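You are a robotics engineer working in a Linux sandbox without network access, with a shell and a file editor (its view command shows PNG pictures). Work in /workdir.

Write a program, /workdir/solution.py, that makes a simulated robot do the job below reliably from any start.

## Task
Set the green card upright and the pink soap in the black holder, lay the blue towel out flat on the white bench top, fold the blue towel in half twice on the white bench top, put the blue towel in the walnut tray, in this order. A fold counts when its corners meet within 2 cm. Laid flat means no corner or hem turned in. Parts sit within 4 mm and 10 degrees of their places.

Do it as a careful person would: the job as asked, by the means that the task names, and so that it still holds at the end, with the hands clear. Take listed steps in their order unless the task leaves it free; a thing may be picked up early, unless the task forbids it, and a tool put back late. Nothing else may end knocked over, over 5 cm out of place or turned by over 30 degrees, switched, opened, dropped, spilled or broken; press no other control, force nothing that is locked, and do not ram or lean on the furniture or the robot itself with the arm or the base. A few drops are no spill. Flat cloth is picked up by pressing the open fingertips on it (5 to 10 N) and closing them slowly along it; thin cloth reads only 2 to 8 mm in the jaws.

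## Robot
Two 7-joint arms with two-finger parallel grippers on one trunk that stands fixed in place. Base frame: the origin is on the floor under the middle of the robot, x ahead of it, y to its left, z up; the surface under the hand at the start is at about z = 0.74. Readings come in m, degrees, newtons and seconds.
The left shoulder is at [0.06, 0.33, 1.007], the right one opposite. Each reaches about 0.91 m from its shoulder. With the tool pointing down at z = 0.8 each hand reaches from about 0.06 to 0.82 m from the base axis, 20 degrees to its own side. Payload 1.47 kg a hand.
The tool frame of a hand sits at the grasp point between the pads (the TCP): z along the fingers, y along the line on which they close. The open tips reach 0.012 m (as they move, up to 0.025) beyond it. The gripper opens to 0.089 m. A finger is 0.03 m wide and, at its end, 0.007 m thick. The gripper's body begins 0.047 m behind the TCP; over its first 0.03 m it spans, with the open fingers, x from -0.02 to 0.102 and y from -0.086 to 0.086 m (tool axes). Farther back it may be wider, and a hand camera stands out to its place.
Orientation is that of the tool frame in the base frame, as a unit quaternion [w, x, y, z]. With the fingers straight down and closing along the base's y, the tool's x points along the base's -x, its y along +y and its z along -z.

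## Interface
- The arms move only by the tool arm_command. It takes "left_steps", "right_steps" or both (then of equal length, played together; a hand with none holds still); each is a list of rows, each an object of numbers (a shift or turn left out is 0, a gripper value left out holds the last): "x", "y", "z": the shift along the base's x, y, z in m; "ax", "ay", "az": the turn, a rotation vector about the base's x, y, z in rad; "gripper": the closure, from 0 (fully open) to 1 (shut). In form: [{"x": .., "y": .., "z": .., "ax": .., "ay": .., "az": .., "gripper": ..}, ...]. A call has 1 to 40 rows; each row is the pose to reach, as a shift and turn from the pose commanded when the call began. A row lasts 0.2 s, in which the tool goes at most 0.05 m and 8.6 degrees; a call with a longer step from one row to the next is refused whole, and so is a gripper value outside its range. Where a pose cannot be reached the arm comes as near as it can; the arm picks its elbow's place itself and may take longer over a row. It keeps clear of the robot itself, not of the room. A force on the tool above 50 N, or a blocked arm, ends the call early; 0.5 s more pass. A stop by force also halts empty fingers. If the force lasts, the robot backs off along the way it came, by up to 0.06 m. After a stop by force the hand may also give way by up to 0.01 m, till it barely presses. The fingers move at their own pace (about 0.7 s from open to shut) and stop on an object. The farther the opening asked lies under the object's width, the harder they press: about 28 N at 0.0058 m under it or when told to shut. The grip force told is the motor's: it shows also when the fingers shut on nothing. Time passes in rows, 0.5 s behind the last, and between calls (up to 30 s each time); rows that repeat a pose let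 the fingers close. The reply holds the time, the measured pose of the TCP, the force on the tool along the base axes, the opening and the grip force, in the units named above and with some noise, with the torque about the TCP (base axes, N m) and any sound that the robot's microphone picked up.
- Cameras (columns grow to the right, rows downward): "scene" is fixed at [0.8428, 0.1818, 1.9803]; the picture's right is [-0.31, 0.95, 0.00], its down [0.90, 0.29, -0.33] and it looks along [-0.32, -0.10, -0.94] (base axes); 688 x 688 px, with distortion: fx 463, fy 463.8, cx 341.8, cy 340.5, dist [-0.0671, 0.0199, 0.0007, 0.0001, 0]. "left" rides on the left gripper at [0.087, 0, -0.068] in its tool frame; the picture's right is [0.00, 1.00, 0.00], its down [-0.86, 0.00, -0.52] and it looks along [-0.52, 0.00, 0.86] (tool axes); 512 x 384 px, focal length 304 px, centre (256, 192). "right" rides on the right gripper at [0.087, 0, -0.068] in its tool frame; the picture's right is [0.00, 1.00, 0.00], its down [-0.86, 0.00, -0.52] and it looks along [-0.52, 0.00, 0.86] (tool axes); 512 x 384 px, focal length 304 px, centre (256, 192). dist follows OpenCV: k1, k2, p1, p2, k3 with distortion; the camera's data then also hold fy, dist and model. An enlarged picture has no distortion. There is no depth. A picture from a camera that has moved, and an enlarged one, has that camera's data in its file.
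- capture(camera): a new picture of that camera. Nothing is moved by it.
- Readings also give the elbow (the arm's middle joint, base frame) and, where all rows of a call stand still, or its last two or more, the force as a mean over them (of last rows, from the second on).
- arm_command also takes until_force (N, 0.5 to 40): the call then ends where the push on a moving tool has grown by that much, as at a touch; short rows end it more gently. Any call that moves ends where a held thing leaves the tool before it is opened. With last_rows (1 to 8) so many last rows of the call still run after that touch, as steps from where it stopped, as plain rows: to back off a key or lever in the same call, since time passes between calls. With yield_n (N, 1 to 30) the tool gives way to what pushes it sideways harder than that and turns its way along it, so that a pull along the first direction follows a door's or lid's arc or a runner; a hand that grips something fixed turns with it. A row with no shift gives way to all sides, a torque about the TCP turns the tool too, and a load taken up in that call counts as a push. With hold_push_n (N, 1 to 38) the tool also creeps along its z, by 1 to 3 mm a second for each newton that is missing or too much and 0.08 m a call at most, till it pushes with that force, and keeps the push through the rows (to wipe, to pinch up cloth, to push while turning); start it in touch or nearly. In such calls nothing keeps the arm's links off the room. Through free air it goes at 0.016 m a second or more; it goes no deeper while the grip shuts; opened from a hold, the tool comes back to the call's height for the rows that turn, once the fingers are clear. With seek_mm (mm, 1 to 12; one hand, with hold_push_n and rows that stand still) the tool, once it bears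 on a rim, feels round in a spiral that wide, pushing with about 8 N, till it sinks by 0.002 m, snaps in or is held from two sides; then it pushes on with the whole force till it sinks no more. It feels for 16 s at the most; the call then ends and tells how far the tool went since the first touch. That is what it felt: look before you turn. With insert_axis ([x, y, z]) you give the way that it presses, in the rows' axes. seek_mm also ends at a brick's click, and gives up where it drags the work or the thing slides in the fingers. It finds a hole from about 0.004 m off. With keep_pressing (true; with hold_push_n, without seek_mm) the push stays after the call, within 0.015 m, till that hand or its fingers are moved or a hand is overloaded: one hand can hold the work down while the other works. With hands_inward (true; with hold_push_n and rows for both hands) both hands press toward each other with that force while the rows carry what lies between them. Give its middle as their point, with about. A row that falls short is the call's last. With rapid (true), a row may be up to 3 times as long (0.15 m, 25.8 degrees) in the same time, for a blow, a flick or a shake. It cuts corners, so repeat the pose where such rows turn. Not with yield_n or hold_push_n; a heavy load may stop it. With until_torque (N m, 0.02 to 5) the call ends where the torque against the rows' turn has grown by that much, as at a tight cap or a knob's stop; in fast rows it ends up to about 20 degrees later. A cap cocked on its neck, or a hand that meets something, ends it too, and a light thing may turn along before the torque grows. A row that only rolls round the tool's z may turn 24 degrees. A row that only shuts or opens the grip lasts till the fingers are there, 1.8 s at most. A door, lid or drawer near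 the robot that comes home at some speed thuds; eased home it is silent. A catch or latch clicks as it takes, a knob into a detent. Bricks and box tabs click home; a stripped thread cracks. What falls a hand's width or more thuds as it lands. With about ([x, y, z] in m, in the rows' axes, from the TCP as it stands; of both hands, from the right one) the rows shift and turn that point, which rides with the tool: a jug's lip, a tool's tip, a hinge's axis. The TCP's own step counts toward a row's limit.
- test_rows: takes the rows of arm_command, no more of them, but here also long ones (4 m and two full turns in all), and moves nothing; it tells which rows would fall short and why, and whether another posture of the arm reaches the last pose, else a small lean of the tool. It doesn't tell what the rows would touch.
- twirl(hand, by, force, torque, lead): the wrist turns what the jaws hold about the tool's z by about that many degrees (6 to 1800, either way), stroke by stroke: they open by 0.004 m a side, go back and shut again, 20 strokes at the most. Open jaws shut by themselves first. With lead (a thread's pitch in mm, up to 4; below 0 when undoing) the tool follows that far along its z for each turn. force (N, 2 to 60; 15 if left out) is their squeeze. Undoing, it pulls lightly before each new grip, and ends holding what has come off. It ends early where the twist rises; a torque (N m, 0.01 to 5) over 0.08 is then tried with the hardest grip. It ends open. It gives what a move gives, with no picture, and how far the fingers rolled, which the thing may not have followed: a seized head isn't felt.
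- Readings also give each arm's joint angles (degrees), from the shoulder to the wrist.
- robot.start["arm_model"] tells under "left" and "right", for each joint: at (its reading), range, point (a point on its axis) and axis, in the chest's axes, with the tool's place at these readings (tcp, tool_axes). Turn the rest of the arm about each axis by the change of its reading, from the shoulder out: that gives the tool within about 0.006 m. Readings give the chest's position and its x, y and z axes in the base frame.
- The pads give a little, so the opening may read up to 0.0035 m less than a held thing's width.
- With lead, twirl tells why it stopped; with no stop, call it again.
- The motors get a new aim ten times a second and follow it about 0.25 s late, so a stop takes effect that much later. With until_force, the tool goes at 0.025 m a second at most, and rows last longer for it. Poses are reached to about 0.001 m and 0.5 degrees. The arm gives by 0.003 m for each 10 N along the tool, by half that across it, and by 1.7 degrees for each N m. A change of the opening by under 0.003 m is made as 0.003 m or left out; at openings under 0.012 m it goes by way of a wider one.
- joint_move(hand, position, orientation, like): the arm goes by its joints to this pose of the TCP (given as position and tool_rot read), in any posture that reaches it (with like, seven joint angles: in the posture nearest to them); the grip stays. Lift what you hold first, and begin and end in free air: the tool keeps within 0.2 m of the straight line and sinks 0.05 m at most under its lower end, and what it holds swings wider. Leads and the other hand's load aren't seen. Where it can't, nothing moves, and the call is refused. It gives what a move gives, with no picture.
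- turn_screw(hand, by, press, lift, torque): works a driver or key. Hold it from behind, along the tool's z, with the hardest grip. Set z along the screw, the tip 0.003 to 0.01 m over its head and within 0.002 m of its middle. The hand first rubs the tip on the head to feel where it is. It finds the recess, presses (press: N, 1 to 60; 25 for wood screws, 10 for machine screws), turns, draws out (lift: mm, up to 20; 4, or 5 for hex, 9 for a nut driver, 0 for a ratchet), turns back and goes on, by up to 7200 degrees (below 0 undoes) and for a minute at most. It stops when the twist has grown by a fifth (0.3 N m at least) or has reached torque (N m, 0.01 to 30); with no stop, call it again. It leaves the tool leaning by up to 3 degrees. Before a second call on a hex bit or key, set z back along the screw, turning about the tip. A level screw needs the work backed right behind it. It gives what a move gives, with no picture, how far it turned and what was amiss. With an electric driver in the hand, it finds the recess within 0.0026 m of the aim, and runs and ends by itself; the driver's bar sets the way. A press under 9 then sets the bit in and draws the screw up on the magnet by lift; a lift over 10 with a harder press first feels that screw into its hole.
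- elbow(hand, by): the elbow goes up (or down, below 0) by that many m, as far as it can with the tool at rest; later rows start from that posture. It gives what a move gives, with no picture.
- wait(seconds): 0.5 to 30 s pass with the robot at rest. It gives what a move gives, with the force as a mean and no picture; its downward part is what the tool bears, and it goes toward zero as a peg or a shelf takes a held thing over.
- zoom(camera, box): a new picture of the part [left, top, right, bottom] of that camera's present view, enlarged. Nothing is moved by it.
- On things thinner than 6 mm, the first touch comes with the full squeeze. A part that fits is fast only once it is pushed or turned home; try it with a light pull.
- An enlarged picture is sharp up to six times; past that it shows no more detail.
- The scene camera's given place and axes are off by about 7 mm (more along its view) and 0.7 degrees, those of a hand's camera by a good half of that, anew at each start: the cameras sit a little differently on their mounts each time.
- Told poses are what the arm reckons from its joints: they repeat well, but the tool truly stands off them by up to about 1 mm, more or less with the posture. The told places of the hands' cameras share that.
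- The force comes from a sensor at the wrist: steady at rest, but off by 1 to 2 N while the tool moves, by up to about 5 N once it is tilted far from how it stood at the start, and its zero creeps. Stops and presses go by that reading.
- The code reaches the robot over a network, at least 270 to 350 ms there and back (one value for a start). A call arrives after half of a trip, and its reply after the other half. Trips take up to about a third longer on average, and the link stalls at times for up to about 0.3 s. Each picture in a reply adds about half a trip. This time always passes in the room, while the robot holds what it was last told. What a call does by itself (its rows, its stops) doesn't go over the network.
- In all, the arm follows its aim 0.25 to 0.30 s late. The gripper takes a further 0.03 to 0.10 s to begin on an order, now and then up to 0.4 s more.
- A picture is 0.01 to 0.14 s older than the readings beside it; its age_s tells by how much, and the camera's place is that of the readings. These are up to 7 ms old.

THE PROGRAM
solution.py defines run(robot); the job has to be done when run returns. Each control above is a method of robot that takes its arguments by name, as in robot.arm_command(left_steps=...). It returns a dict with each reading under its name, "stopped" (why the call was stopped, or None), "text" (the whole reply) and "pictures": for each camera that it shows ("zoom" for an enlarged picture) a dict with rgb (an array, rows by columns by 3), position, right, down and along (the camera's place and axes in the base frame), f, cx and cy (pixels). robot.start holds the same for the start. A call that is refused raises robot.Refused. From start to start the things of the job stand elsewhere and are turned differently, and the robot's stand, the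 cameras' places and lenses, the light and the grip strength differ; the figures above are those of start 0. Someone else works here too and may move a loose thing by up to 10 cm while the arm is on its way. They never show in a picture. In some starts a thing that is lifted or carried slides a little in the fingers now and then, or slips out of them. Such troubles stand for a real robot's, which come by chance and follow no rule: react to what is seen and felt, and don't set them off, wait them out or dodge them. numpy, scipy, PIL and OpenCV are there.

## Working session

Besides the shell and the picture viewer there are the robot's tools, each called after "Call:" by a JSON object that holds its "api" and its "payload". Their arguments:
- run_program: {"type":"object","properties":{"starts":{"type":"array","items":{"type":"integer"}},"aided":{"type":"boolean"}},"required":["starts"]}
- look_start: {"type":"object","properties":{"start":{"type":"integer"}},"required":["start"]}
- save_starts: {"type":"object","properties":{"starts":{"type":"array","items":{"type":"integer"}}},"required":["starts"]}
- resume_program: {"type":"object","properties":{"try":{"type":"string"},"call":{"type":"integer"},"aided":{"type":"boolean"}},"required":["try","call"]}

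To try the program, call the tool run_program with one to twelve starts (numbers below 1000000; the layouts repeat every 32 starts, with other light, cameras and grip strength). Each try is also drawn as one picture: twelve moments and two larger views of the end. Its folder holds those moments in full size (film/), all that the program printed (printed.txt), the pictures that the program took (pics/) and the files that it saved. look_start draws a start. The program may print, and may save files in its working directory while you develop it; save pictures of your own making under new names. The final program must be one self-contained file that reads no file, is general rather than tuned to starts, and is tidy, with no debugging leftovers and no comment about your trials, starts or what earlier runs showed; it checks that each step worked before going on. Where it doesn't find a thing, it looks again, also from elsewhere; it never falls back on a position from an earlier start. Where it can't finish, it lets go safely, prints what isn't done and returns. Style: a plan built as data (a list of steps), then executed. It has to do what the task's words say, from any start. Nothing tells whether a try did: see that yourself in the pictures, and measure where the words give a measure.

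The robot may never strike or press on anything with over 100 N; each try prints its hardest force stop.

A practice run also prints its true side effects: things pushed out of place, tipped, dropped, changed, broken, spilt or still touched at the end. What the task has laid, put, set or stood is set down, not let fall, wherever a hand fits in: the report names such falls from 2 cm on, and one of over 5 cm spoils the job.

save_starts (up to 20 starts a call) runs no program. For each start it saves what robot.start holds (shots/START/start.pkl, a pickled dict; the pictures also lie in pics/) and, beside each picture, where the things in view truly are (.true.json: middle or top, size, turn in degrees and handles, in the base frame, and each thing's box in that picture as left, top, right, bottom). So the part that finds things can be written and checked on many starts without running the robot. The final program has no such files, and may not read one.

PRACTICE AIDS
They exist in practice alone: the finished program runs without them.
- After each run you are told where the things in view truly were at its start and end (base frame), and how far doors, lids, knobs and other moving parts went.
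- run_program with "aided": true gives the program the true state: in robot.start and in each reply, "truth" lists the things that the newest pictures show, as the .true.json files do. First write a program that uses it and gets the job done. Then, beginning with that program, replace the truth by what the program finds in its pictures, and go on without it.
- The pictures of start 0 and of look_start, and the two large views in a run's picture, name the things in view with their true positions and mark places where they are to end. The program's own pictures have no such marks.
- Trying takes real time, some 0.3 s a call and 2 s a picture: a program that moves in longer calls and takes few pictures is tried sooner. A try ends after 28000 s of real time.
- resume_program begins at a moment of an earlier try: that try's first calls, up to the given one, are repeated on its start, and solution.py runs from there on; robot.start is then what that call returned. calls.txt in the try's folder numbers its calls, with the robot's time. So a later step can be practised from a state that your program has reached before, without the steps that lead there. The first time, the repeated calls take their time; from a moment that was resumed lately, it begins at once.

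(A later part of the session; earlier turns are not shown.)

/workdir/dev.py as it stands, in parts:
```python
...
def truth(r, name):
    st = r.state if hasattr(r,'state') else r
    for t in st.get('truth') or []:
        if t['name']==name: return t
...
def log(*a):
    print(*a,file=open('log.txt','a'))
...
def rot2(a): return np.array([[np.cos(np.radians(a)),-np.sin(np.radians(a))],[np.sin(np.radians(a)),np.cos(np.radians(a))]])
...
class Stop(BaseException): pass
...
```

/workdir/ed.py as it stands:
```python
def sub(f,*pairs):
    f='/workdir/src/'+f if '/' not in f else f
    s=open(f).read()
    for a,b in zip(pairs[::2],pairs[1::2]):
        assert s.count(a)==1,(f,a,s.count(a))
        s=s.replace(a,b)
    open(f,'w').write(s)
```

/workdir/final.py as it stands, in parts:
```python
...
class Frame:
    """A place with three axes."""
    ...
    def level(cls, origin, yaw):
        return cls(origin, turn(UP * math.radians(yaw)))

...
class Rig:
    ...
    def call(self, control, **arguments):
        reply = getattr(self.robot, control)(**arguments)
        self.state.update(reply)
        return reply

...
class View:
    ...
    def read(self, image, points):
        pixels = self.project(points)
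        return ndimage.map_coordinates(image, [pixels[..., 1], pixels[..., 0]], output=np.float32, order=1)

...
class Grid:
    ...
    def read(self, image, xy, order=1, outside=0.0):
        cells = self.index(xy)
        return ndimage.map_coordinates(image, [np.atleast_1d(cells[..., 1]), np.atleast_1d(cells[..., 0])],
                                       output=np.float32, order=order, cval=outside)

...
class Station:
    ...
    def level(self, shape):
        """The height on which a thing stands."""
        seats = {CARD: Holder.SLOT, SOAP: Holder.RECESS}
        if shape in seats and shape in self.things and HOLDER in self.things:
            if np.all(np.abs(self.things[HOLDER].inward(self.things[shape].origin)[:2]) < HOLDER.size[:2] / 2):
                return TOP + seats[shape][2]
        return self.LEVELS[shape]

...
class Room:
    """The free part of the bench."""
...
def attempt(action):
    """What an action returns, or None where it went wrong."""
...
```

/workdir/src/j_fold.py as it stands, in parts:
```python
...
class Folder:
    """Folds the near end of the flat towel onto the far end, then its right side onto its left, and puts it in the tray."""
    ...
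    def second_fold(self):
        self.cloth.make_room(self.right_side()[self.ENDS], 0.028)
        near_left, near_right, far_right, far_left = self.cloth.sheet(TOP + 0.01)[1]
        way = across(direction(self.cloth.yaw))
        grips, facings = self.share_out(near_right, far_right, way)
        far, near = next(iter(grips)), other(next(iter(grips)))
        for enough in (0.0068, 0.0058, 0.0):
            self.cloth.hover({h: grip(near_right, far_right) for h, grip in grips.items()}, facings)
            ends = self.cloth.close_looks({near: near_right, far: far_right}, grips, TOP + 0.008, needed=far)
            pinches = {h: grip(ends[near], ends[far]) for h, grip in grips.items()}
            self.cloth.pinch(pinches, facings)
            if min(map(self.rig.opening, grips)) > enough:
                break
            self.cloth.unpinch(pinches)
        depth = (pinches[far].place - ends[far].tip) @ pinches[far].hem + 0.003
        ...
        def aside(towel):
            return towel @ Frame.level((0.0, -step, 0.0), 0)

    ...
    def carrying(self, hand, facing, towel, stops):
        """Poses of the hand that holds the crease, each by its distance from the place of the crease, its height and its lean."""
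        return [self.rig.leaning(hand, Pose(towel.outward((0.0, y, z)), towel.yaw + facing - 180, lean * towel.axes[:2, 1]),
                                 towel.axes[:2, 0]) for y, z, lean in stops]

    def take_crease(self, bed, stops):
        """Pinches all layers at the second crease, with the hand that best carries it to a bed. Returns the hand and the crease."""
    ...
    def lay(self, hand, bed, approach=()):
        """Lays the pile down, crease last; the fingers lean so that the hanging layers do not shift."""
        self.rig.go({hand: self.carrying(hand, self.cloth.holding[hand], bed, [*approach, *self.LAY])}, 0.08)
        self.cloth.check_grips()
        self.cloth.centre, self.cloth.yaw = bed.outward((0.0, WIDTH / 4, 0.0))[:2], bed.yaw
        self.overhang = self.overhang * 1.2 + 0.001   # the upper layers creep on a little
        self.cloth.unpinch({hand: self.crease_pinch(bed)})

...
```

```bash
cd /workdir; cat t63.py; ls -d runs/13[5-9]_* runs/14[0-2]_* | sed 's/_start.*//' | sort | uniq -c; diff src_v5/j_fold.py src/j_fold.py | head -150; ls -la --time-style=full-iso src_v4 src_v5 | grep j_fold
```

```text
import re,glob,ast,numpy as np,pickle
rows=[]
for d in sorted(glob.glob('runs/13[6-9]_*')+glob.glob('runs/14*_*')):
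    try: L=open(d+'/log.txt').read().splitlines()
    except: continue
    cur=None
    for l in L:
        if 'second fold [' in l:
            cur=dict(run=d[5:].replace('start',''))
            m=re.search(r"\{'(\w+)': \(([\d.]+),\)(?:, '(\w+)': \((-?\d+), (-?\d+)\))?\}, (\{.*?\})",l)
            cur.update(far=m[1][0],lean=m[4],swing=m[5],fac=''.join(str(v//180) for v in ast.literal_eval(m[6]).values()),npinch=0)
        elif cur is not None and 'pinched' in l:
            o={a:float(c) for a,b,c in re.findall(r'([lr]): p=\[([^\]]*)\].*?o=([\d.]+)',l)}
            cur['po']=o[cur['far']]; cur['pl']=re.search(r'lean \[(.*?)\]',l)[1]; cur['npinch']+=1
        elif cur is not None and 'OVER' in l:
            m=re.search(r'rel (\[\[.*?\]\]) z (\[.*?\]) hands (\[\[.*?\]\]) seen (\[.*?\]) base (\[.*?\]) (\[.*?\])',l)
            if m: cur.update(rel=ast.literal_eval(m[1]),z=ast.literal_eval(m[2]),hands=ast.literal_eval(m[3]),seen=ast.literal_eval(m[4]),base=ast.literal_eval(m[5]),op=ast.literal_eval(m[6]))
        elif cur is not None and 'rel' in cur and 'layers' in l and 'true' in l:
            m=re.search(r'true (\[\[.*?\]\]) SPREAD ([\d.]+)',l)
            cur['T']=ast.literal_eval(m[1]); cur['S']=float(m[2]); rows.append(cur); cur=None
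pickle.dump(rows,open('v/f2.pkl','wb'))
for r in rows:
    T=r['T']; hy=r['hands'][0][1]
    if len(T)<3: continue
    inner,top=(T[1],T[2]) if T[1][1]>T[2][1] else (T[2],T[1])
    print(f"{r['run']:8s} {r['far']} {r['fac']} l{r['lean']:>2} s{r['swing']:>3} [{r['pl']:6s}] n{r['npinch']} po {r['po']*1000:4.1f} op {r['op'][0]*1000:4.1f} {r['op'][1]*1000:4.1f} hy {hy:4d} {r['hands'][1][1]:4d} held {r['rel'][1][1]-hy:3d} {r['rel'][2][1]-hy:3d} z {r['z'][2]:2d} {r['z'][3]:2d} | spring inner {inner[1]-hy:3d} top {top[1]-hy:3d} D {inner[1]-top[1]:2d} l1 {T[0][1]:2d} x {inner[0]:3d} {top[0]:3d} S {r['S']}") if r['lean'] else None
      1 runs/135
     12 runs/136
     12 runs/137
     12 runs/138
     12 runs/139
     12 runs/140
      1 runs/141
     12 runs/142
10a11
>     gap: float
19c20
<     SPRING = (0.040, 0.062)   # how far an edge springs forward when it is let go, in the first and the second fold
---
>     SPRING = (0.040, 0.065)   # how far an edge springs forward when it is let go, in the first and the second fold
23,24c24,25
<     MEET = (0.0195, 0.0175)   # how far apart corners may look that meet, after the first and the second fold
<     COVERED = 0.013           # the same for a corner that can no longer be seen
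---
>     MEET = (0.0195, 0.0188)   # how far apart corners may look that meet, after the first and the second fold
>     ASTRAY = 0.026            # upper layers that seem to overhang by this much are past mending
33c34
<         self.spring, self.skew, self.overhang, self.gap = self.SPRING[1], np.zeros(2), 0.0, None
---
>         self.spring, self.skew, self.overhang = self.SPRING[1], np.zeros(2), np.zeros(2)
160c161
<         depth = (pinches[far].place - ends[far].tip) @ pinches[far].hem - 0.002
---
>         depth = (pinches[far].place - ends[far].tip) @ pinches[far].hem + 0.003
170c171
<         self.overhang, self.gap = 1.0, None
---
>         self.overhang = np.ones(2)
173,176c174,177
<         self.overhang = np.linalg.norm(np.maximum(beyond + np.abs(self.skew) - (0.008, 0.002), 0.0))
<         log('  overhang %.1f' % (self.overhang * 1000), (top * 1000).round(1), (beyond * 1000).round(1))  # DEV
<         self.spring += np.clip(beyond[1] - 0.004 if beyond[1] > 0.003 else top[1] + 0.01, -0.01, 0.016) / 2
<         if self.overhang < self.COVERED:
---
>         self.overhang = beyond + np.abs(self.skew) * (1.0, 0.5)
>         log('  overhang', (self.overhang * 1000).round(1), (top * 1000).round(1), (beyond * 1000).round(1))  # DEV
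>         self.spring += np.clip(beyond[1] - 0.006 if beyond[1] > 0.003 else top[1] + 0.01, -0.01, 0.016) / 3
>         if self.overhang.max() < self.ASTRAY:
184c185,201
<     def inspect(self, floor, corner=None):
---
>     def vantage(self, hand, corner, place, swing=0.0, opening=0.042):
>         """Takes the hand to a place that is given from a corner of the pile, along and across the towel."""
>         towel = Frame.level(at_height(corner.tip, TOP), self.cloth.yaw)
>         self.cloth.park(but=[hand])
>         pose = self.cloth.passable(hand, Pose(towel.outward(place), towel.yaw + swing))
>         self.rig.travel({hand: pose.but(opening=opening)})
> 
>     def undermost(self, hand, corner, floor):
>         """The tip of the lowest layer, seen at a slant from under the others; None where it does not show."""
>         for place, swing in (((0.022, 0.097, 0.05), 15), ((-0.015, 0.1, 0.045), 35)):
>             self.vantage(hand, corner, place, swing, 0.0)
>             seen = self.cloth.close_look(hand, corner, TOP + floor + 0.002, 0.04)
>             if seen:
>                 return seen.tip
>         return None
> 
>     def inspect(self, floor, corner=None, slant=True):
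186c203,204
<         corner, way = corner or self.cloth.sheet(TOP + floor + 0.018)[1][3], across(direction(self.cloth.yaw))
---
>         corner = corner or self.cloth.sheet(TOP + floor + 0.018)[1][3]
>         axes = turn(UP * math.radians(self.cloth.yaw))[:2, :2]
188,189c206
<         self.gap = None
<         self.cloth.hover({hand: self.stroke(corner.tip - 0.01 * way, floor)}, {hand: facing})
---
>         self.vantage(hand, corner, (-0.048, 0.0, 0.1))
191,192c208,215
<         self.gap = distance_matrix([top, *outer], outer).max()
<         return Tips(corner.moved(outer[1] - corner.tip), top, ((outer - top) @ way).max(), hand, facing)
---
>         corner = corner.moved(outer[1] - corner.tip)
>         seen = self.undermost(hand, corner, floor) if slant else None
>         if seen is not None:
>             self.overhang = (outer @ axes).max(0) - seen @ axes
>         lowest = axes @ ((outer @ axes).max(0) - self.overhang)
>         gap = distance_matrix([top, *outer], [lowest, *outer]).max()
>         self.gap = gap; dev_gap(self, top, outer, lowest, seen is not None)  # DEV
>         return Tips(corner, top, ((outer - top) @ axes[:, 1]).max(), gap, hand, facing)
201c224
<             last, tips = tips, self.inspect(floor, tips.corner)
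---
>             last, tips = tips, self.inspect(floor, tips.corner, slant=False)
218,219c241,242
<         for limit in (0.014, 0.015, 0.016, 0.017):
<             if not limit < self.gap < 0.027:
---
>         for limit in (0.0155, 0.0165, 0.017, 0.0175):
>             if not limit < tips.gap < 0.028:
220a244,245
>             if np.linalg.norm(self.overhang) > 0.012:
>                 break
224,225c249
<                 self.smooth(self.inspect(0.0), 0.0, 0.0135)
<                 return
---
>                 break
229c253,255
<             self.inspect(0.0)
---
>             tips = self.inspect(0.0)
>         if tips.gap > 0.0165:
>             self.smooth(self.inspect(0.0, slant=False), 0.0, 0.012)
231c257
<     def shaped(self, sides, z):
---
>     def shaped(self, sides, z, leeway=0.021):
239c265
<         return corners if np.all(np.abs(lengths - sides) < 0.021) and 0.94 < filled < 1.16 and outline.plain else None
---
>         return corners if np.all(np.abs(lengths - sides) < leeway) and 0.94 < filled < 1.16 and outline.plain else None
258c284
<         if self.overhang > self.COVERED or not self.shaped((0.14, 0.21, 0.14, 0.215), TOP + floor + 0.018):
---
>         if self.overhang.max() > self.ASTRAY:
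260,262c286,287
<         if self.gap is None:
<             self.inspect(floor)
<         return self.gap < self.MEET[1]
---
>         corners = self.shaped((0.139, 0.21, 0.141, 0.216), TOP + floor + 0.018, (0.015, 0.019, 0.018, 0.017))
>         return bool(corners) and self.inspect(floor, corners[3]).gap < self.MEET[1]
297d321
<         self.gap = None
308a333
>         self.overhang = self.overhang * 1.2 + 0.001   # the upper layers creep on a little
318c343
<         self.smooth(self.inspect(self.FLOOR), self.FLOOR, 0.015)
---
>         self.smooth(self.inspect(self.FLOOR, slant=False), self.FLOOR, 0.015)
-rw-r--r--  1 agent agent 19255 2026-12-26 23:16:44.926501120 +0000 j_fold.py
-rw-r--r--  1 agent agent 19591 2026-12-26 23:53:49.070483801 +0000 j_fold.py
```

```bash
cd /workdir; python3 t63.py
```

```text
136_66   r 11 l 0 s  0 [14, 0 ] n1 po 10.1 op 10.1  8.9 hy  -62  -68 held  -5  -5 z 57 71 | spring inner  69 top  45 D 24 l1 -2 x   0   1 S 24.0
136_66   r 11 l 0 s  0 [14, 0 ] n1 po  9.6 op  9.1  9.1 hy  -62  -69 held  -5  -3 z 57 65 | spring inner  62 top  44 D 18 l1  0 x   6   0 S 19.0
136_70   l 11 l 8 s  0 [14, 8 ] n1 po 12.1 op 12.1  8.5 hy  -64  -66 held  -6  -7 z 68 77 | spring inner  67 top  49 D 18 l1  0 x   4   3 S 17.3
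136_71   l 11 l 0 s  0 [14, 0 ] n1 po 10.0 op  9.6  8.4 hy  -65  -66 held  -4  -2 z 57 68 | spring inner  78 top  59 D 19 l1 -1 x   9  10 S 19.1
136_72   r 11 l16 s  0 [14, 16] n1 po 10.9 op 10.4  6.8 hy  -61  -65 held  -6  -9 z 63 77 | spring inner  72 top  52 D 20 l1 -2 x  -2  -4 S 20.2
136_76   r 11 l 0 s  0 [14, 2 ] n1 po 11.2 op 10.9 10.4 hy  -61  -69 held  -6  -7 z 59 78 | spring inner  69 top  49 D 20 l1  1 x  10   8 S 20.0
136_78   r 11 l 0 s  0 [14, 0 ] n1 po  8.4 op  7.6  7.2 hy  -64  -68 held   0  -3 z 65 79 | spring inner  72 top  33 D 39 l1 -1 x  -3  -3 S 39.1
136_78   r 11 l 0 s  0 [14, 0 ] n1 po 10.0 op  9.6  6.0 hy  -66  -70 held  -4  -3 z 57 70 | spring inner  73 top  54 D 19 l1  0 x   0  -1 S 19.0
136_83   r 11 l 0 s  0 [14, 0 ] n1 po  9.6 op  9.3  5.2 hy  -65  -67 held  -3  -3 z 57 64 | spring inner  60 top  42 D 18 l1 -6 x   9   0 S 23.2
136_83   r 11 l 0 s  0 [14, 0 ] n1 po 10.7 op 10.7 11.9 hy  -64  -64 held  -4  -4 z 57 72 | spring inner  63 top  44 D 19 l1 -4 x   5  -3 S 20.9
136_91   r 10 l 8 s-40 [14, 16] n1 po  9.2 op  8.7  4.8 hy  -62  -58 held  -4  -3 z 55 67 | spring inner  -5 top  -5 D  0 l1 -2 x  11  10 S 68.0
136_91   r 11 l 8 s-20 [14, 27] n1 po 10.8 op 10.3  8.0 hy  -60  -60 held  -4  -5 z 55 78 | spring inner  81 top  62 D 19 l1  0 x   6   5 S 21.6
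136_93   r 11 l16 s-40 [14, 37] n1 po 10.4 op 10.4  4.8 hy  -61  -61 held  -4  -7 z 56 76 | spring inner  33 top  23 D 10 l1  0 x  12  12 S 39.6
136_95   l 11 l 8 s  0 [14, 8 ] n1 po 10.3 op 10.3  4.9 hy  -63  -63 held  -4  -4 z 58 74 | spring inner  11 top   4 D  7 l1  1 x  -1   3 S 60.1
136_95   l 11 l 8 s  0 [14, 8 ] n1 po 11.8 op 11.8  9.5 hy  -61  -63 held  -6  -4 z 67 73 | spring inner  70 top  55 D 15 l1  3 x  -1   2 S 15.0
137_107  r 11 l 0 s-20 [14, 15] n1 po  7.2 op  5.2  7.6 hy  -54  -56 held  -4  -1 z 61 61 | spring inner  71 top  30 D 41 l1 11 x  -2  -2 S 41.0
137_112  r 11 l 0 s  0 [14, 10] n1 po  6.9 op  4.3 11.2 hy  -68  -69 held   1   1 z 60 79 | spring inner  59 top  27 D 32 l1  8 x   9   5 S 51.0
137_112  l 11 l 8 s  0 [17, 13] n1 po 13.2 op 12.7  9.7 hy  -58  -66 held -15  -4 z 55 59 | spring inner  63 top  46 D 17 l1  8 x  -1  -2 S 20.0
137_113  r 11 l 8 s  0 [14, 24] n1 po  7.2 op  6.1  8.6 hy  -54  -57 held  -2   2 z 67 78 | spring inner  65 top  47 D 18 l1 12 x  -4  -9 S 19.0
137_113  r 11 l 8 s  0 [14, 23] n2 po  7.9 op  7.6 11.9 hy  -47  -57 held   1  -4 z 66 74 | spring inner  56 top  56 D  0 l1 25 x  12  -4 S 29.2
137_126  r 11 l 0 s  0 [14, 17] n1 po  8.5 op  6.5 12.9 hy  -54  -59 held  -2  -2 z 59 78 | spring inner  64 top  27 D 37 l1 10 x  -4  -9 S 37.3
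137_66   r 11 l 0 s  0 [14, 10] n1 po  8.9 op  8.4 10.1 hy  -53  -61 held  -1   1 z 66 76 | spring inner  65 top  48 D 17 l1 10 x   4   2 S 17.0
137_91   r 11 l 8 s-20 [14, 37] n1 po  6.9 op  3.9  8.5 hy  -53  -55 held  -3   1 z 55 80 | spring inner  61 top  35 D 26 l1  9 x   0  -7 S 27.0
138_129  r 11 l 0 s  0 [14, 10] n1 po  8.5 op  8.2  7.5 hy  -67  -70 held  -3  -1 z 58 64 | spring inner  67 top  49 D 18 l1 -2 x   1  -5 S 19.0
138_131  r 11 l 0 s  0 [14, 10] n1 po  9.6 op  9.1 10.1 hy  -65  -68 held  -5  -4 z 57 68 | spring inner  68 top  47 D 21 l1  0 x  -2  -1 S 21.0
138_132  r 11 l 0 s  0 [14, 10] n1 po  9.2 op  8.4  8.7 hy  -67  -70 held  -3  -2 z 58 65 | spring inner  66 top  46 D 20 l1 -2 x   5  -2 S 21.5
138_133  r 11 l 0 s  0 [14, 10] n1 po 11.2 op 11.2  7.6 hy  -69  -69 held  -6  -5 z 56 72 | spring inner  70 top  49 D 21 l1 -5 x   1   2 S 21.1
138_138  l 11 l 0 s  0 [14, 10] n1 po 10.8 op 10.8 10.0 hy  -67  -69 held  -3  -5 z 55 76 | spring inner  67 top  45 D 22 l1 -4 x   5   2 S 22.0
138_143  r 11 l 0 s  0 [14, 12] n1 po  9.6 op  9.2  9.2 hy  -65  -66 held  -4  -4 z 57 68 | spring inner  68 top  48 D 20 l1 -1 x   8   7 S 20.0
138_146  l 11 l 8 s  0 [15, 13] n1 po  9.7 op  9.4  8.3 hy  -65  -60 held  -5  -3 z 55 67 | spring inner  65 top  48 D 17 l1  0 x   2   0 S 17.1
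138_148  r 11 l 0 s  0 [14, 10] n1 po 13.2 op 13.5 10.5 hy  -62  -64 held  -9  -8 z 66 73 | spring inner  66 top  46 D 20 l1 -2 x   2   3 S 20.0
138_150  r 11 l 0 s  0 [14, 10] n1 po 10.8 op 10.4  9.7 hy  -69  -70 held  -5  -5 z 58 73 | spring inner  70 top  47 D 23 l1  0 x   0  -2 S 23.0
138_151  r 11 l 0 s  0 [14, 10] n1 po  9.7 op  9.2  7.7 hy  -65  -68 held  -3  -2 z 59 68 | spring inner  65 top  48 D 17 l1 -1 x   8   1 S 18.4
139_160  r 11 l 0 s  0 [14, 10] n2 po  6.3 op  5.9 11.2 hy  -67  -72 held   0   2 z 78 91 | spring inner  60 top  41 D 19 l1 -3 x   2   6 S 26.7
139_162  r 11 l 0 s  0 [14, 10] n1 po 11.3 op 10.7  9.9 hy  -62  -68 held  -6  -5 z 58 75 | spring inner  65 top  45 D 20 l1 -2 x   3   5 S 20.1
139_166  l 11 l 0 s  0 [14, 10] n1 po  9.2 op  8.2  8.2 hy  -65  -68 held  -5  -2 z 54 78 | spring inner  60 top  40 D 20 l1 -3 x  13   6 S 26.0
139_167  l 11 l 0 s  0 [14, 10] n1 po 11.2 op 10.9  9.9 hy  -62  -62 held  -5  -4 z 56 69 | spring inner  84 top  64 D 20 l1 -1 x   1   7 S 23.0
139_168  r 11 l 0 s-20 [14, 14] n1 po  9.5 op  9.1  6.5 hy  -63  -69 held  -3  -3 z 57 68 | spring inner  70 top  45 D 25 l1  0 x   9  10 S 24.3
139_169  l 11 l 0 s  0 [14, 10] n1 po  9.7 op  9.4  9.4 hy  -63  -62 held  -3  -3 z 57 67 | spring inner  69 top  52 D 17 l1 -1 x   5   3 S 16.8
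139_171  r 11 l 8 s  0 [14, 16] n2 po 10.8 op 10.8 12.0 hy  -59  -62 held  -5  -6 z 58 74 | spring inner  61 top  43 D 18 l1  1 x   7   7 S 18.0
139_172  r 11 l 8 s  0 [14, 23] n1 po 10.9 op 10.9  8.8 hy  -64  -67 held  -6  -6 z 56 73 | spring inner  62 top  43 D 19 l1 -5 x  10  10 S 23.3
139_173  r 11 l 0 s  0 [14, 10] n1 po  9.9 op  9.9 12.0 hy  -64  -67 held  -5  -4 z 56 73 | spring inner  72 top  52 D 20 l1 -2 x  -8  -3 S 20.6
139_174  r 11 l 0 s  0 [14, 10] n1 po  9.9 op  8.8  9.2 hy  -57  -60 held  -2  -2 z 67 80 | spring inner  62 top  42 D 20 l1  1 x   3   5 S 20.1
139_176  r 11 l 0 s  0 [14, 10] n1 po 10.8 op 10.8  9.7 hy  -62  -64 held  -5  -5 z 57 74 | spring inner  66 top  47 D 19 l1 -1 x   2   4 S 19.1
140_161  r 11 l 0 s  0 [14, 10] n1 po  9.6 op  9.2  6.4 hy  -59  -64 held  -5  -4 z 57 67 | spring inner  73 top  56 D 17 l1 -2 x   2   1 S 17.0
140_165  r 11 l 0 s  0 [14, 10] n1 po 10.2 op 10.2  9.9 hy  -61  -60 held  -4  -5 z 57 75 | spring inner  80 top  60 D 20 l1 -2 x   6   3 S 21.1
140_165  r 11 l 0 s  0 [14, 10] n1 po  9.9 op  9.3  9.6 hy  -70  -72 held  -3  -2 z 58 69 | spring inner  78 top  54 D 24 l1 -6 x  -4  -2 S 24.1
140_169  l 11 l 0 s  0 [14, 10] n1 po 13.7 op 13.3  9.4 hy  -61  -60 held  -9  -6 z 69 77 | spring inner  78 top  62 D 16 l1 -2 x  -1   1 S 19.6
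140_169  l 11 l 0 s  0 [14, 10] n1 po 10.9 op 10.5  9.7 hy  -62  -62 held  -2  -6 z 66 74 | spring inner  79 top  59 D 20 l1  0 x  -6  -8 S 20.4
140_169  l 11 l 0 s  0 [14, 10] n1 po  9.0 op  9.0  9.4 hy  -67  -68 held  -1  -2 z 64 65 | spring inner  69 top  51 D 18 l1 -2 x   1  -1 S 18.7
140_177  r 11 l 8 s-20 [14, 20] n1 po 13.3 op 13.3  7.7 hy  -56  -62 held  -6  -6 z 67 76 | spring inner  77 top  62 D 15 l1 -1 x  -3  -6 S 21.8
140_177  r 11 l 0 s-20 [14, 14] n1 po 10.9 op 10.0  7.1 hy  -62  -63 held  -6  -5 z 58 78 | spring inner  83 top  65 D 18 l1 -3 x   0  -1 S 24.3
140_177  r 11 l 8 s  0 [14, 15] n2 po 11.2 op 10.0  9.2 hy  -67  -68 held  -5  -7 z 58 82 | spring inner  65 top  46 D 19 l1 -2 x   3  -5 S 21.2
140_179  r 11 l 0 s  0 [14, 15] n1 po  8.9 op  8.4  8.4 hy  -58  -55 held  -3  -2 z 55 65 | spring inner  87 top  68 D 19 l1 -2 x  -1 -12 S 31.4
140_184  r 11 l 0 s  0 [14, 10] n1 po  9.3 op  8.7  9.9 hy  -59  -61 held  -3  -3 z 58 68 | spring inner  68 top  47 D 21 l1 -1 x  -5  -5 S 21.0
140_184  r 11 l 0 s  0 [14, 10] n1 po 10.5 op  9.9 10.8 hy  -59  -64 held  -4  -4 z 60 75 | spring inner  64 top  47 D 17 l1 -1 x  -5  -3 S 17.1
140_185  r 11 l 0 s  0 [14, 10] n1 po  7.6 op  7.1  9.7 hy  -63  -63 held  -1   2 z 71 83 | spring inner  67 top  51 D 16 l1  0 x  -3  -3 S 16.0
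140_187  r 11 l 8 s-20 [14, 37] n1 po 11.2 op 10.8  8.0 hy  -57  -55 held  -6  -5 z 56 76 | spring inner  85 top  67 D 18 l1 -1 x   1   2 S 29.3
140_187  r 10 l 8 s-40 [14, 23] n2 po  9.2 op  8.8  4.4 hy  -65  -65 held  -3  -3 z 60 70 | spring inner  82 top  59 D 23 l1 -3 x   2   3 S 23.0
140_188  l 11 l 0 s  0 [14, 10] n1 po  9.6 op  9.2 10.0 hy  -62  -60 held  -4  -4 z 57 67 | spring inner  64 top  45 D 19 l1 -2 x   2   1 S 19.2
140_190  r 10 l 0 s-40 [14, 13] n2 po  9.9 op  9.1  3.9 hy  -60  -60 held  -4  -3 z 56 66 | spring inner  -1 top  -3 D  2 l1 -1 x   5   5 S 62.8
140_191  l 11 l 0 s  0 [14, 10] n1 po 10.8 op 10.4  6.8 hy  -63  -64 held  -6  -5 z 56 78 | spring inner  16 top   8 D  8 l1 -2 x  -9  -4 S 55.1
140_191  l 11 l 0 s  0 [14, 10] n1 po 12.4 op 12.4  9.2 hy  -54  -58 held  -5  -7 z 57 79 | spring inner  65 top  53 D 12 l1 30 x  -9  -2 S 32.0
142_165  r 11 l 0 s  0 [14, 10] n1 po 10.9 op 10.2  9.6 hy  -68  -63 held  -4  -4 z 58 76 | spring inner  89 top  70 D 19 l1 -3 x  -1  -1 S 26.4
142_165  r 11 l 0 s  0 [14, 10] n1 po  8.3 op  8.3  9.6 hy  -72  -71 held   0  -4 z 64 73 | spring inner  80 top  55 D 25 l1 -2 x   1   1 S 25.0
142_169  l 11 l 0 s  0 [14, 10] n1 po 12.1 op 11.3 10.1 hy  -61  -62 held  -5  -5 z 69 79 | spring inner  70 top  53 D 17 l1  1 x  -8  -5 S 17.0
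142_177  r 11 l 0 s-20 [14, 19] n1 po 10.4 op 10.0  7.1 hy  -67  -71 held  -6  -6 z 55 71 | spring inner  -4 top  -6 D  2 l1 -3 x   4   5 S 72.8
142_177  r 11 l 8 s  0 [14, 22] n1 po 10.9 op 10.9  6.8 hy  -64  -64 held   0  -3 z 64 65 | spring inner  67 top  46 D 21 l1 -3 x   1 -10 S 24.2
142_179  r 11 l 0 s  0 [14, 13] n1 po  9.2 op  8.9  7.3 hy  -65  -62 held  -3  -2 z 55 66 | spring inner   6 top   2 D  4 l1 -1 x  -3  -4 S 63.0
142_179  r 11 l 0 s  0 [14, 20] n1 po  9.2 op  9.2  7.3 hy  -64  -63 held  -3  -2 z 56 65 | spring inner  65 top  42 D 23 l1 -3 x   2  -2 S 23.0
142_181  l 11 l 8 s  0 [14, 13] n1 po  8.8 op  8.5 14.0 hy  -65  -70 held  -2   2 z 61 89 | spring inner  66 top  47 D 19 l1 -2 x  -2  -1 S 19.1
142_184  r 11 l 0 s  0 [14, 10] n1 po 10.8 op 10.8 11.1 hy  -65  -68 held  -4  -5 z 59 79 | spring inner  72 top  51 D 21 l1 -2 x  -8  -5 S 21.2
142_184  r 11 l 0 s  0 [14, 10] n1 po 10.5 op  9.9  9.9 hy  -65  -67 held  -3  -3 z 57 74 | spring inner  72 top  47 D 25 l1 -2 x   0   3 S 25.2
142_187  r 11 l 8 s-20 [14, 34] n1 po 10.0 op  9.6  6.8 hy  -63  -62 held   0  -4 z 62 79 | spring inner  13 top   4 D  9 l1 -1 x  -2  -4 S 59.3
142_191  l 11 l 0 s  0 [14, 10] n1 po 10.8 op 10.4  9.6 hy  -66  -70 held  -4  -5 z 55 78 | spring inner  66 top  45 D 21 l1 -3 x   6   8 S 22.4
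```

```bash
cd /workdir; cat t60.py | head -30; python3 t60.py | tail -50; for s in 112 113 66 126 91 107; do echo == $s; grep -A22 "second fold \[" runs/137_start$s/log.txt | grep "layers\|STEP\|pinched" | cut -c1-150; done
```

```text
import re,glob,ast,numpy as np
for d in sorted(glob.glob('runs/13[6-9]_*')+glob.glob('runs/14*_*')):
    L=open(d+'/log.txt').read().splitlines(); last=None; pend=None; step=None
    for l in L:
        m=re.search(r'STEP (\d)',l)
        if m: step=int(m[1])
        if 'carrier' in l: pend=dict(c=min(float(x) for x in re.findall(r'float64\(([\d.]+)\)',l)),step=step)
        if pend is not None and 'pinched' in l:
            o=re.findall(r'([lr]): p=\[([^\]]*)\].*?o=([\d.]+)',l); h=min(o,key=lambda x:float(x[1].split()[2])); pend.update(h=h[0],o=float(h[2]),p=h[1],lean=re.search(r'lean \[(.*?)\]',l)[1])
        m=re.search(r'layers \d+ (left|right) est (\[\[.*?\]\]) ([\d.]+) \| true (\[\[.*?\]\]) SPREAD ([\d.]+)',l)
        if m:
            T=np.array(ast.literal_eval(m[4]))
            if pend is not None and last is not None and len(T)==3 and len(last)==3:
                print(d[5:],'TRAY' if pend['step']==6 else 'lift',pend.get('h'),'o%.1f'%(1000*pend.get('o',0)),'c%.0f'%pend['c'],last.tolist(),'d',(T-last).tolist(),'est',m[3],'true',m[5])
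            pend=None; last=T
139_start171 lift r o18.9 c16 [[2, 1], [7, 2], [7, -16]] d [[1, 0], [1, 1], [4, -1]] est 16.5 true 20.1
139_start171 lift r o18.5 c16 [[3, 1], [8, 3], [11, -17]] d [[0, 1], [0, -1], [1, 1]] est 17.8 true 20.1
139_start171 TRAY r o16.8 c24 [[3, 2], [7, 4], [13, -11]] d [[-8, -13], [-9, -11], [-8, -15]] est 22.8 true 26.7
139_start172 lift r o16.8 c16 [[6, -5], [10, -2], [10, -21]] d [[-1, 1], [-1, -1], [0, 1]] est 16.0 true 22.5
139_start172 lift r o17.1 c16 [[5, -4], [9, -3], [10, -20]] d [[1, 0], [1, 0], [0, 1]] est 12.7 true 21.1
139_start172 TRAY r o16.8 c24 [[6, -4], [10, -3], [10, -19]] d [[0, -1], [1, -3], [0, 5]] est 11.3 true 17.0
139_start173 lift r o18.4 c17 [[-1, -2], [-8, 8], [-3, -12]] d [[0, 0], [1, 0], [0, 4]] est 18.9 true 16.5
139_start173 lift r o19.2 c17 [[-1, -2], [-7, 8], [-3, -8]] d [[0, 2], [-1, 1], [0, 4]] est 19.3 true 13.9
139_start173 lift r o17.9 c16 [[-1, 0], [-8, 9], [-3, -4]] d [[0, -1], [1, -1], [1, 1]] est 17.9 true 12.1
139_start173 lift r o18.4 c16 [[-1, -1], [-7, 8], [-2, -3]] d [[0, 0], [-1, -1], [2, -2]] est 17.1 true 14.3
139_start173 TRAY r o18.4 c23 [[-1, -1], [-8, 7], [0, -5]] d [[2, -1], [4, -2], [4, 2]] est 12.8 true 11.3
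139_start174 lift r o17.2 c17 [[3, 1], [3, 5], [5, -15]] d [[0, -1], [0, -2], [1, 2]] est 15.7 true 16.3
139_start174 lift r o16.7 c16 [[3, 0], [3, 3], [6, -13]] d [[0, -1], [-1, -1], [-2, 1]] est 14.1 true 14.3
139_start174 TRAY r o17.2 c24 [[3, -1], [2, 2], [4, -12]] d [[1, 0], [2, -3], [0, 4]] est 7.4 true 9.2
139_start176 lift r o15.9 c17 [[2, -1], [2, 4], [3, -15]] d [[-1, 0], [0, -1], [1, 1]] est 16.0 true 17.1
139_start176 lift r o17.5 c16 [[1, -1], [2, 3], [4, -14]] d [[1, 0], [1, -1], [0, 1]] est 13.6 true 15.0
139_start176 TRAY r o18.9 c24 [[2, -1], [3, 2], [4, -13]] d [[1, 1], [3, 2], [0, 4]] est 12.3 true 13.0
140_start161 lift r o16.8 c18 [[-1, -2], [2, 14], [1, -3]] d [[0, 0], [2, 1], [4, 4]] est 15.2 true 17.5
140_start161 TRAY r o16.8 c24 [[-1, -2], [4, 15], [5, 1]] d [[4, 2], [5, 6], [5, 5]] est 14.8 true 22.7
140_start165 lift r o19.8 c17 [[3, -5], [-5, 10], [-4, -9]] d [[-1, 0], [1, 4], [3, -2]] est 25.0 true 25.0
140_start165 lift r o19.2 c16 [[2, -5], [-4, 14], [-1, -11]] d [[1, 2], [1, 2], [2, 5]] est 22.6 true 22.1
140_start169 lift l o16.8 c19 [[0, -2], [-1, -16], [1, 2]] d [[-1, 1], [2, 18], [0, -16]] est 17.1 true 16.3
140_start169 lift l o17.5 c19 [[-1, -1], [1, 2], [1, -14]] d [[1, 0], [0, -1], [1, 1]] est 15.6 true 14.1
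140_start177 lift r o16.3 c16 [[0, -2], [2, -1], [-2, -20]] d [[0, 1], [1, 2], [2, 1]] est 21.6 true 20.0
140_start177 lift r o18.4 c16 [[0, -1], [3, 1], [0, -19]] d [[0, 0], [1, 0], [4, 1]] est 20.1 true 19.0
140_start184 lift r o18.0 c16 [[1, -1], [-8, 12], [-5, -6]] d [[1, 2], [4, 4], [3, 4]] est 18.9 true 17.5
140_start184 lift r o17.1 c16 [[2, 1], [-4, 16], [-2, -2]] d [[0, 1], [0, 2], [2, 4]] est 19.3 true 18.7
140_start184 lift r o16.5 c17 [[0, -1], [-5, 5], [-4, -12]] d [[0, 1], [0, 1], [2, -1]] est 21.6 true 19.4
140_start184 lift r o18.0 c16 [[0, 0], [-5, 6], [-2, -13]] d [[0, 0], [1, 0], [5, -1]] est 22.2 true 21.2
140_start185 TRAY r o15.5 c24 [[-8, 0], [-3, 4], [-3, -12]] d [[2, -3], [5, -5], [4, 1]] est 12.8 true 11.4
140_start188 lift l o16.0 c19 [[3, -2], [2, 2], [1, -17]] d [[0, 2], [0, 2], [1, 3]] est 19.5 true 18.4
140_start188 lift l o16.4 c19 [[3, 0], [2, 4], [2, -14]] d [[1, -1], [1, 0], [2, 0]] est 18.7 true 17.5
140_start188 TRAY r o16.8 c24 [[4, 0], [3, 5], [5, -11]] d [[2, -1], [3, 1], [1, 4]] est 14.0 true 13.0
142_start169 lift l o15.2 c19 [[0, 1], [-8, 9], [-5, -8]] d [[0, 0], [0, -1], [0, 0]] est 15.6 true 16.0
142_start169 TRAY l o17.2 c27 [[0, 1], [-8, 8], [-5, -8]] d [[1, -2], [1, -3], [1, 1]] est 12.2 true 13.0
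142_start177 lift r o14.8 c16 [[1, -2], [-2, 12], [1, -7]] d [[-2, 0], [0, 0], [-2, -4]] est 25.2 true 23.8
142_start177 lift r o16.0 c16 [[6, -3], [-8, -11], [-1, 8]] d [[-2, 0], [2, 4], [1, -1]] est 16.1 true 15.5
142_start179 lift r o19.7 c16 [[2, -1], [-10, 22], [-6, -2]] d [[0, 0], [7, 1], [6, 1]] est 24.7 true 25.1
142_start179 lift r o19.7 c16 [[2, -2], [0, 4], [-1, -16]] d [[1, 0], [3, 0], [3, -2]] est 24.9 true 22.0
142_start179 lift r o15.9 c16 [[3, -2], [3, 4], [2, -18]] d [[-1, 0], [-1, -1], [2, -3]] est 25.6 true 24.0
142_start181 lift l o16.8 c19 [[-1, -2], [-2, 1], [-1, -18]] d [[0, 1], [2, -2], [3, 1]] est 16.5 true 17.3
142_start181 lift r o18.5 c18 [[-1, -1], [0, -1], [2, -17]] d [[-1, 0], [2, -1], [0, 2]] est 14.4 true 15.3
142_start181 TRAY r o19.5 c24 [[-2, -1], [2, -2], [2, -15]] d [[1, -1], [2, 0], [-1, 6]] est 9.1 true 8.9
142_start184 lift r o19.5 c17 [[1, -2], [-7, 8], [-6, -14]] d [[0, 0], [1, -4], [3, -2]] est 21.2 true 20.4
142_start184 lift r o18.9 c16 [[1, -2], [-6, 4], [-3, -16]] d [[0, 0], [0, 0], [3, 1]] est 21.1 true 19.9
142_start184 lift r o13.5 c17 [[5, -3], [-3, 9], [2, -12]] d [[-3, -5], [-2, -4], [-2, -4]] est 24.1 true 22.1
142_start184 lift r o16.5 c16 [[2, -8], [-5, 5], [0, -16]] d [[1, -1], [1, -2], [5, 0]] est 23.8 true 21.5
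142_start184 lift r o16.5 c16 [[3, -9], [-4, 3], [5, -16]] d [[-2, -1], [0, -3], [2, -4]] est 22.4 true 22.8
142_start191 lift l o16.4 c19 [[7, -3], [6, 1], [9, -20]] d [[1, 0], [1, -1], [1, 1]] est 21.2 true 21.8
142_start191 lift l o17.2 c19 [[8, -3], [7, 0], [10, -19]] d [[0, 0], [0, 1], [0, 0]] est 20.7 true 21.6
== 112
[451.5 rt712] pinched lean [14, 10]  l: p=[ 0.465 -0.129  0.744] F=[ 1.1 -1.4  7.9] o=0.0116 r: p=[ 0.626 -0.126  0.747] F=[-1.  -1.6  7.9] o=0.0069
  layers 204 right est [[9, 29], [-8, 47], [-8, 47]] 47.5 | true [[-9, 8], [9, -9], [5, -41]] SPREAD 51.0 top err [-6, 0]
[472 rt746] TRUE layers [[0, 0], [-9, 8], [9, -9], [7, -41]] z [4, 8, 10, 20] # [1, 2, 3, 0] SPREAD 51.0 open 0.28 top 0.776
[472 rt747] TRUE layers [[0, 0], [-9, 8], [9, -9], [7, -41]] z [4, 8, 10, 20] # [1, 2, 3, 0] SPREAD 51.0 open 0.28 top 0.776
[472 rt747] CK 211 STEP 3 lay the blue towel out flat
  layers 213 scene est [[3, 23], [3, 23], [-16, 39]] 41.9 | true [[-9, 8], [9, -9], [7, -41]] SPREAD 51.0 top err [-7, 4]
[712.5 rt1210] pinched lean [17, 13]  l: p=[ 0.636 -0.042  0.746] F=[ 0.1 -1.3  7.1] o=0.0132 r: p=[ 0.472 -0.035  0.747] F=[ 0.6 -1.9  7.7] o=0.0097
  layers 308 left est [[11, 5], [4, 16], [2, 17]] 17.2 | true [[-2, 8], [-1, 5], [-2, -12]] SPREAD 20.0 top err [-4, 2]
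  layers 312 scene est [[1, 14], [1, 14], [0, 15]] 14.8 | true [[-2, 8], [-1, 5], [-2, -12]] SPREAD 20.0 top err [-5, -1]
[732 rt1246] lag 14.8 layers [[0, 0], [-2, 8], [-1, 5], [-2, -12]] z [3, 11, 21, 28] # [2, 1, 0, 3] SPREAD 20.0 open 0.28 top 0.776
[744.4 rt1267] pinched lean [14]  l: p=[0.551 0.131 0.749] F=[ 0.8 -2.1  9.3] o=0.0176 r: p=[ 0.299 -0.52   1.001] F=[ 0.5 -0.4 -0.1] o=0.0396
  layers 325 scene est [[-2, 13], [-4, 14], [-7, 16]] 17.7 | true [[-3, 7], [0, 2], [2, -14]] SPREAD 21.6 top err [-6, -1]
[757 rt1294] lag 16.3 layers [[0, 0], [-3, 7], [0, 2], [2, -14]] z [3, 11, 20, 26] # [2, 1, 0, 3] SPREAD 21.6 open 0.26 top 0.774
[770.3 rt1310] pinched lean [14]  l: p=[0.299 0.52  1.   ] F=[0.  0.5 0.2] o=0.04 r: p=[0.543 0.066 0.75 ] F=[ 0.  -3.3 10.6] o=0.0176
== 113
[378.5 rt576] pinched lean [14, 24]  l: p=[ 0.472 -0.22   0.749] F=[ 0.4 -1.   7.6] o=0.0094 r: p=[ 0.63  -0.203  0.744] F=[-0.7 -2.4  8. ] o=0.0072
  layers 183 right est [[14, 2], [8, 16], [6, 17]] 18.3 | true [[-6, 12], [-4, 11], [-9, -7]] SPREAD 19.0 top err [-3, 1]
  layers 188 scene est [[12, 11], [5, 22], [5, 22]] 22.8 | true [[-6, 12], [-4, 11], [-9, -7]] SPREAD 19.0 top err [-6, -1]
[401 rt612] lag 22.2 layers [[0, 0], [-6, 12], [-4, 11], [-9, -7]] z [3, 8, 14, 21] # [3, 0, 1, 2] SPREAD 19.0 open 0.27 top 0.771
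  layers 191 right est [[16, 0], [8, 16], [8, 16]] 17.8 | true [[-5, 12], [-4, 11], [-9, -7]] SPREAD 19.0 top err [-3, 2]
  layers 194 scene est [[12, 9], [7, 21], [5, 22]] 23.0 | true [[-6, 12], [-4, 11], [-9, -7]] SPREAD 19.0 top err [-5, -2]
[412 rt621] lag 22.4 layers [[0, 0], [-6, 12], [-4, 11], [-9, -7]] z [3, 8, 14, 21] # [3, 0, 1, 2] SPREAD 19.0 open 0.27 top 0.771
  layers 197 right est [[16, 2], [9, 16], [7, 17]] 18.5 | true [[-5, 12], [-4, 11], [-9, -7]] SPREAD 19.0 top err [-3, 0]
  layers 200 scene est [[7, 20], [7, 20], [5, 21]] 22.1 | true [[-6, 12], [-4, 11], [-9, -7]] SPREAD 19.0 top err [-5, -1]
[423 rt630] lag 21.4 layers [[0, 0], [-6, 12], [-4, 11], [-9, -7]] z [3, 8, 14, 21] # [3, 0, 1, 2] SPREAD 19.0 open 0.27 top 0.771
[635.8 rt1010] pinched lean [14, 24]  l: p=[ 0.478 -0.215  0.748] F=[ 0.2 -1.4  8.6] o=0.0094 r: p=[ 0.635 -0.194  0.745] F=[-1.5 -1.4  8.5] o=0.0047
[648.9 rt1034] pinched lean [14, 23]  l: p=[ 0.481 -0.209  0.748] F=[ 0.5 -1.9  8.4] o=0.0122 r: p=[ 0.623 -0.186  0.744] F=[ 0.4 -1.6  7.1] o=0.0079
  layers 309 right est [[6, 12], [5, 13], [5, 13]] 14.2 | true [[14, 25], [-4, 9], [12, 9]] SPREAD 29.2 top err [-2, 1]
[667 rt1068] TRUE layers [[0, 0], [14, 26], [-4, 9], [12, 9]] z [3, 3, 5, 15] # [0, 2, 3, 1] SPREAD 29.2 open 0.29 top 0.78
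[667 rt1069] TRUE layers [[0, 0], [14, 26], [-4, 9], [12, 9]] z [3, 3, 5, 15] # [0, 2, 3, 1] SPREAD 29.2 open 0.29 top 0.78
[667 rt1069] CK 315 STEP 3 lay the blue towel out flat
== 66
[340.6 rt512] pinched lean [14, 10]  l: p=[ 0.457 -0.177  0.744] F=[ 0.8 -1.   7. ] o=0.0113 r: p=[ 0.619 -0.163  0.744] F=[-1.2 -2.1  7.2] o=0.0089
  layers 159 right est [[8, 14], [7, 15], [7, 15]] 16.7 | true [[-2, 10], [4, 12], [2, -5]] SPREAD 17.0 top err [-7, 2]
  layers 164 scene est [[5, 13], [4, 14], [4, 14]] 15.0 | true [[-2, 10], [4, 12], [1, -5]] SPREAD 17.0 top err [-2, -4]
[364 rt550] lag 14.5 layers [[0, 0], [-2, 10], [4, 12], [1, -5]] z [3, 9, 13, 21] # [0, 3, 2, 1] SPREAD 17.0 open 0.27 top 0.773
[364 rt554] TRUE layers [[0, 0], [-2, 10], [4, 12], [1, -5]] z [3, 9, 13, 21] # [0, 3, 2, 1] SPREAD 17.0 open 0.27 top 0.773
  layers 168 scene est [[4, 13], [3, 15], [3, 15]] 14.9 | true [[-2, 10], [4, 12], [1, -5]] SPREAD 17.0 top err [-1, -4]
[364 rt555] CK 168 STEP 6 put the blue towel in the walnut t
[378.1 rt567] pinched lean [14]  l: p=[0.3  0.52 1.  ] F=[-0.3  0.7  0. ] o=0.0401 r: p=[ 0.524 -0.001  0.749] F=[ 1.  -2.2  9.1] o=0.0156
== 126
[312.9 rt479] pinched lean [14, 17]  l: p=[ 0.516 -0.189  0.746] F=[ 1.6 -2.7  8.1] o=0.0133 r: p=[ 0.668 -0.186  0.744] F=[-0.8 -1.7  7.7] o=0.0085
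  layers 148 right est [[15, 20], [8, 34], [6, 35]] 35.4 | true [[-9, 10], [-4, 10], [-9, -27]] SPREAD 37.3 top err [-2, 2]
[336 rt516] TRUE layers [[0, 0], [-9, 10], [-4, 10], [-8, -27]] z [3, 5, 11, 21] # [0, 3, 2, 1] SPREAD 37.3 open 0.28 top 0.786
[336 rt517] TRUE layers [[0, 0], [-9, 10], [-4, 10], [-9, -27]] z [3, 5, 11, 21] # [0, 3, 2, 1] SPREAD 37.3 open 0.28 top 0.786
[336 rt517] CK 157 STEP 3 lay the blue towel out flat
== 91
[315.4 rt394] pinched lean [14, 37]  l: p=[ 0.456 -0.327  0.753] F=[-1.6 -0.5  9.3] o=0.0087 r: p=[ 0.6   -0.32   0.746] F=[-0.9 -1.8  8.2] o=0.0069
  layers 149 right est [[11, 23], [10, 24], [10, 24]] 26.4 | true [[-7, 9], [0, 8], [-7, -18]] SPREAD 27.0 top err [-4, 3]
  layers 154 scene est [[9, 16], [8, 18], [8, 18]] 19.6 | true [[-7, 9], [0, 8], [-6, -18]] SPREAD 27.0 top err [-6, 8]
[338 rt429] lag 17.8 layers [[0, 0], [-7, 9], [0, 8], [-6, -18]] z [3, 9, 17, 21] # [1, 2, 3, 0] SPREAD 27.0 open 0.27 top 0.774
[350.4 rt444] pinched lean [14]  l: p=[0.34  0.425 1.   ] F=[0.2 0.3 0.8] o=0.0396 r: p=[ 0.52  -0.147  0.751] F=[ 0.7 -2.8 11.2] o=0.0177
  layers 168 scene est [[3, 14], [2, 16], [2, 16]] 15.9 | true [[-7, 10], [1, 8], [-1, -17]] SPREAD 27.7 top err [-3, 10]
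[366 rt472] lag 15.8 layers [[0, 0], [-7, 10], [1, 8], [-1, -17]] z [3, 9, 17, 20] # [1, 2, 3, 0] SPREAD 27.7 open 0.26 top 0.776
[377.7 rt491] pinched lean [14]  l: p=[0.34  0.425 1.   ] F=[0.1 0.1 0.9] o=0.0396 r: p=[ 0.507 -0.223  0.75 ] F=[ 1.8 -0.7 10.2] o=0.0173
== 107
[550.4 rt827] pinched lean [14, 15]  l: p=[ 0.46  -0.247  0.749] F=[-0.3 -1.4  9.8] o=0.0088 r: p=[ 0.616 -0.239  0.747] F=[-1.7 -2.5 10.7] o=0.0072
  layers 257 right est [[2, 38], [2, 40], [0, 41]] 41.0 | true [[-3, 11], [-2, 17], [-2, -24]] SPREAD 41.0 top err [-5, 1]
  layers 262 scene est [[0, 39], [0, 39], [0, 39]] 39.1 | true [[-3, 11], [-2, 17], [-2, -24]] SPREAD 41.0 top err [0, -4]
[573 rt860] lag 39.1 layers [[0, 0], [-3, 11], [-2, 17], [-2, -24]] z [3, 11, 19, 23] # [3, 0, 1, 2] SPREAD 41.0 open 0.28 top 0.772
  layers 265 right est [[3, 39], [1, 41], [1, 41]] 40.7 | true [[-3, 11], [-2, 17], [-2, -24]] SPREAD 41.0 top err [-4, 0]
  layers 270 right est [[-1, 39], [-2, 41], [-4, 42]] 41.9 | true [[-4, 12], [-4, 19], [-1, -22]] SPREAD 41.3 top err [-2, -1]
  layers 275 right est [[-3, 36], [-4, 38], [-5, 39]] 39.5 | true [[-4, 12], [-5, 21], [-1, -18]] SPREAD 39.5 top err [-2, 0]
  layers 278 scene est [[0, 37], [0, 37], [-1, 38]] 38.5 | true [[-2, 12], [-3, 22], [-3, -18]] SPREAD 39.5 top err [0, -3]
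[603 rt897] lag 38.4 layers [[0, 0], [-2, 12], [-3, 22], [-3, -18]] z [3, 9, 18, 20] # [3, 0, 1, 2] SPREAD 39.5 open 0.28 top 0.771
  layers 281 right est [[3, 37], [2, 39], [2, 39]] 39.0 | true [[-2, 12], [-3, 22], [-3, -18]] SPREAD 39.5 top err [-4, 0]
  layers 286 right est [[-1, 37], [-1, 37], [-2, 39]] 38.7 | true [[-3, 12], [-5, 23], [-1, -16]] SPREAD 39.1 top err [-3, 0]
  layers 291 right est [[-3, 34], [-4, 36], [-6, 37]] 37.6 | true [[-3, 13], [-6, 25], [-1, -11]] SPREAD 36.7 top err [-2, -1]
```

```bash
cd /workdir; python3 - <<'EOF'
from ed import sub
sub('j_fold.py','for enough in (0.0068, 0.0058, 0.0):','for enough in (0.0078, 0.0068, 0.0):')
EOF
cat > solution.py <<'EOF'
exec(open('/workdir/dev.py').read())
MAXT=950; MAXBACK=0
def V(z,lean,end=-10,shake=0,step=0.02):
    y=0.04+0.45*z
    up=[(0.045,0.06,-10),(y,z,lean)]+[(y+s*0.012,z,lean) for s in (1,-1)*shake]
    down=[(y+0.005,z-0.012,lean),(0.073,0.066,lean),(0.058,0.045,lean+3),(0.047,0.022,end)]
    return dict(name='z%.0f l%d e%d s%d'%(z*1000,lean,end,shake),up=up,down=down,step=step)
VS=[V(0.092,-38),V(0.11,-38),V(0.092,-52),V(0.11,-52),V(0.092,-38,shake=3),V(0.13,-45)]
GO=[False]
_c2=Rig.call
def _lim(self,control,**a):
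    if not GO[0] and self.state['clock']>500: raise Stop()
    return _c2(self,control,**a)
Rig.call=_lim
def st3(F):
    F.rig.call('capture',camera='scene'); t=truth(F.rig,'blue towel'); C=np.array(t['own_corners']); R=rot2(F.cloth.yaw)
    if not hasattr(F,'order'):
        o=np.argsort(C[:,2]); F.order=[o[0],3-o[0],o[0]^2,o[0]^1]
    o=F.order; return ((C[o[1:],:2]-C[o[0],:2])@R*1000).round().astype(int)
def exp(F):
    GO[0]=True; n=int(os.getcwd().split('start')[1]); room=Room(F.station); last=st3(F); log('EXP0',last.tolist())
    order=[(n+i*(1 if n//6%2 else -1))%6 for i in range(6)]
    for i,k in enumerate(order):
        v=VS[k]; aside=lambda t:t@Frame.level((0,-v['step'],0),0)
        try:
            hand,towel=F.take_crease(aside,v['down'])
            F.rig.go({hand:F.carrying(hand,F.cloth.holding[hand],towel,v['up'])},0.12); F.rig.call('capture',camera=hand)
            F.LAY=v['down']; F.lay(hand,aside(towel))
        except Trouble as e:
            log('EXPT',v['name'],e); attempt(F.cloth.put_down); continue
        now=st3(F); log('EXP',i,v['name'],hand[0],'|',last.tolist(),now.tolist(),'| sum',last[1,1]+last[0,1]-last[2,1],now[1,1]+now[0,1]-now[2,1],'d',(now-last).tolist()); last=now
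    raise Stop()
Folder.even_out=exp
EOF
```

```text
(no output)
```

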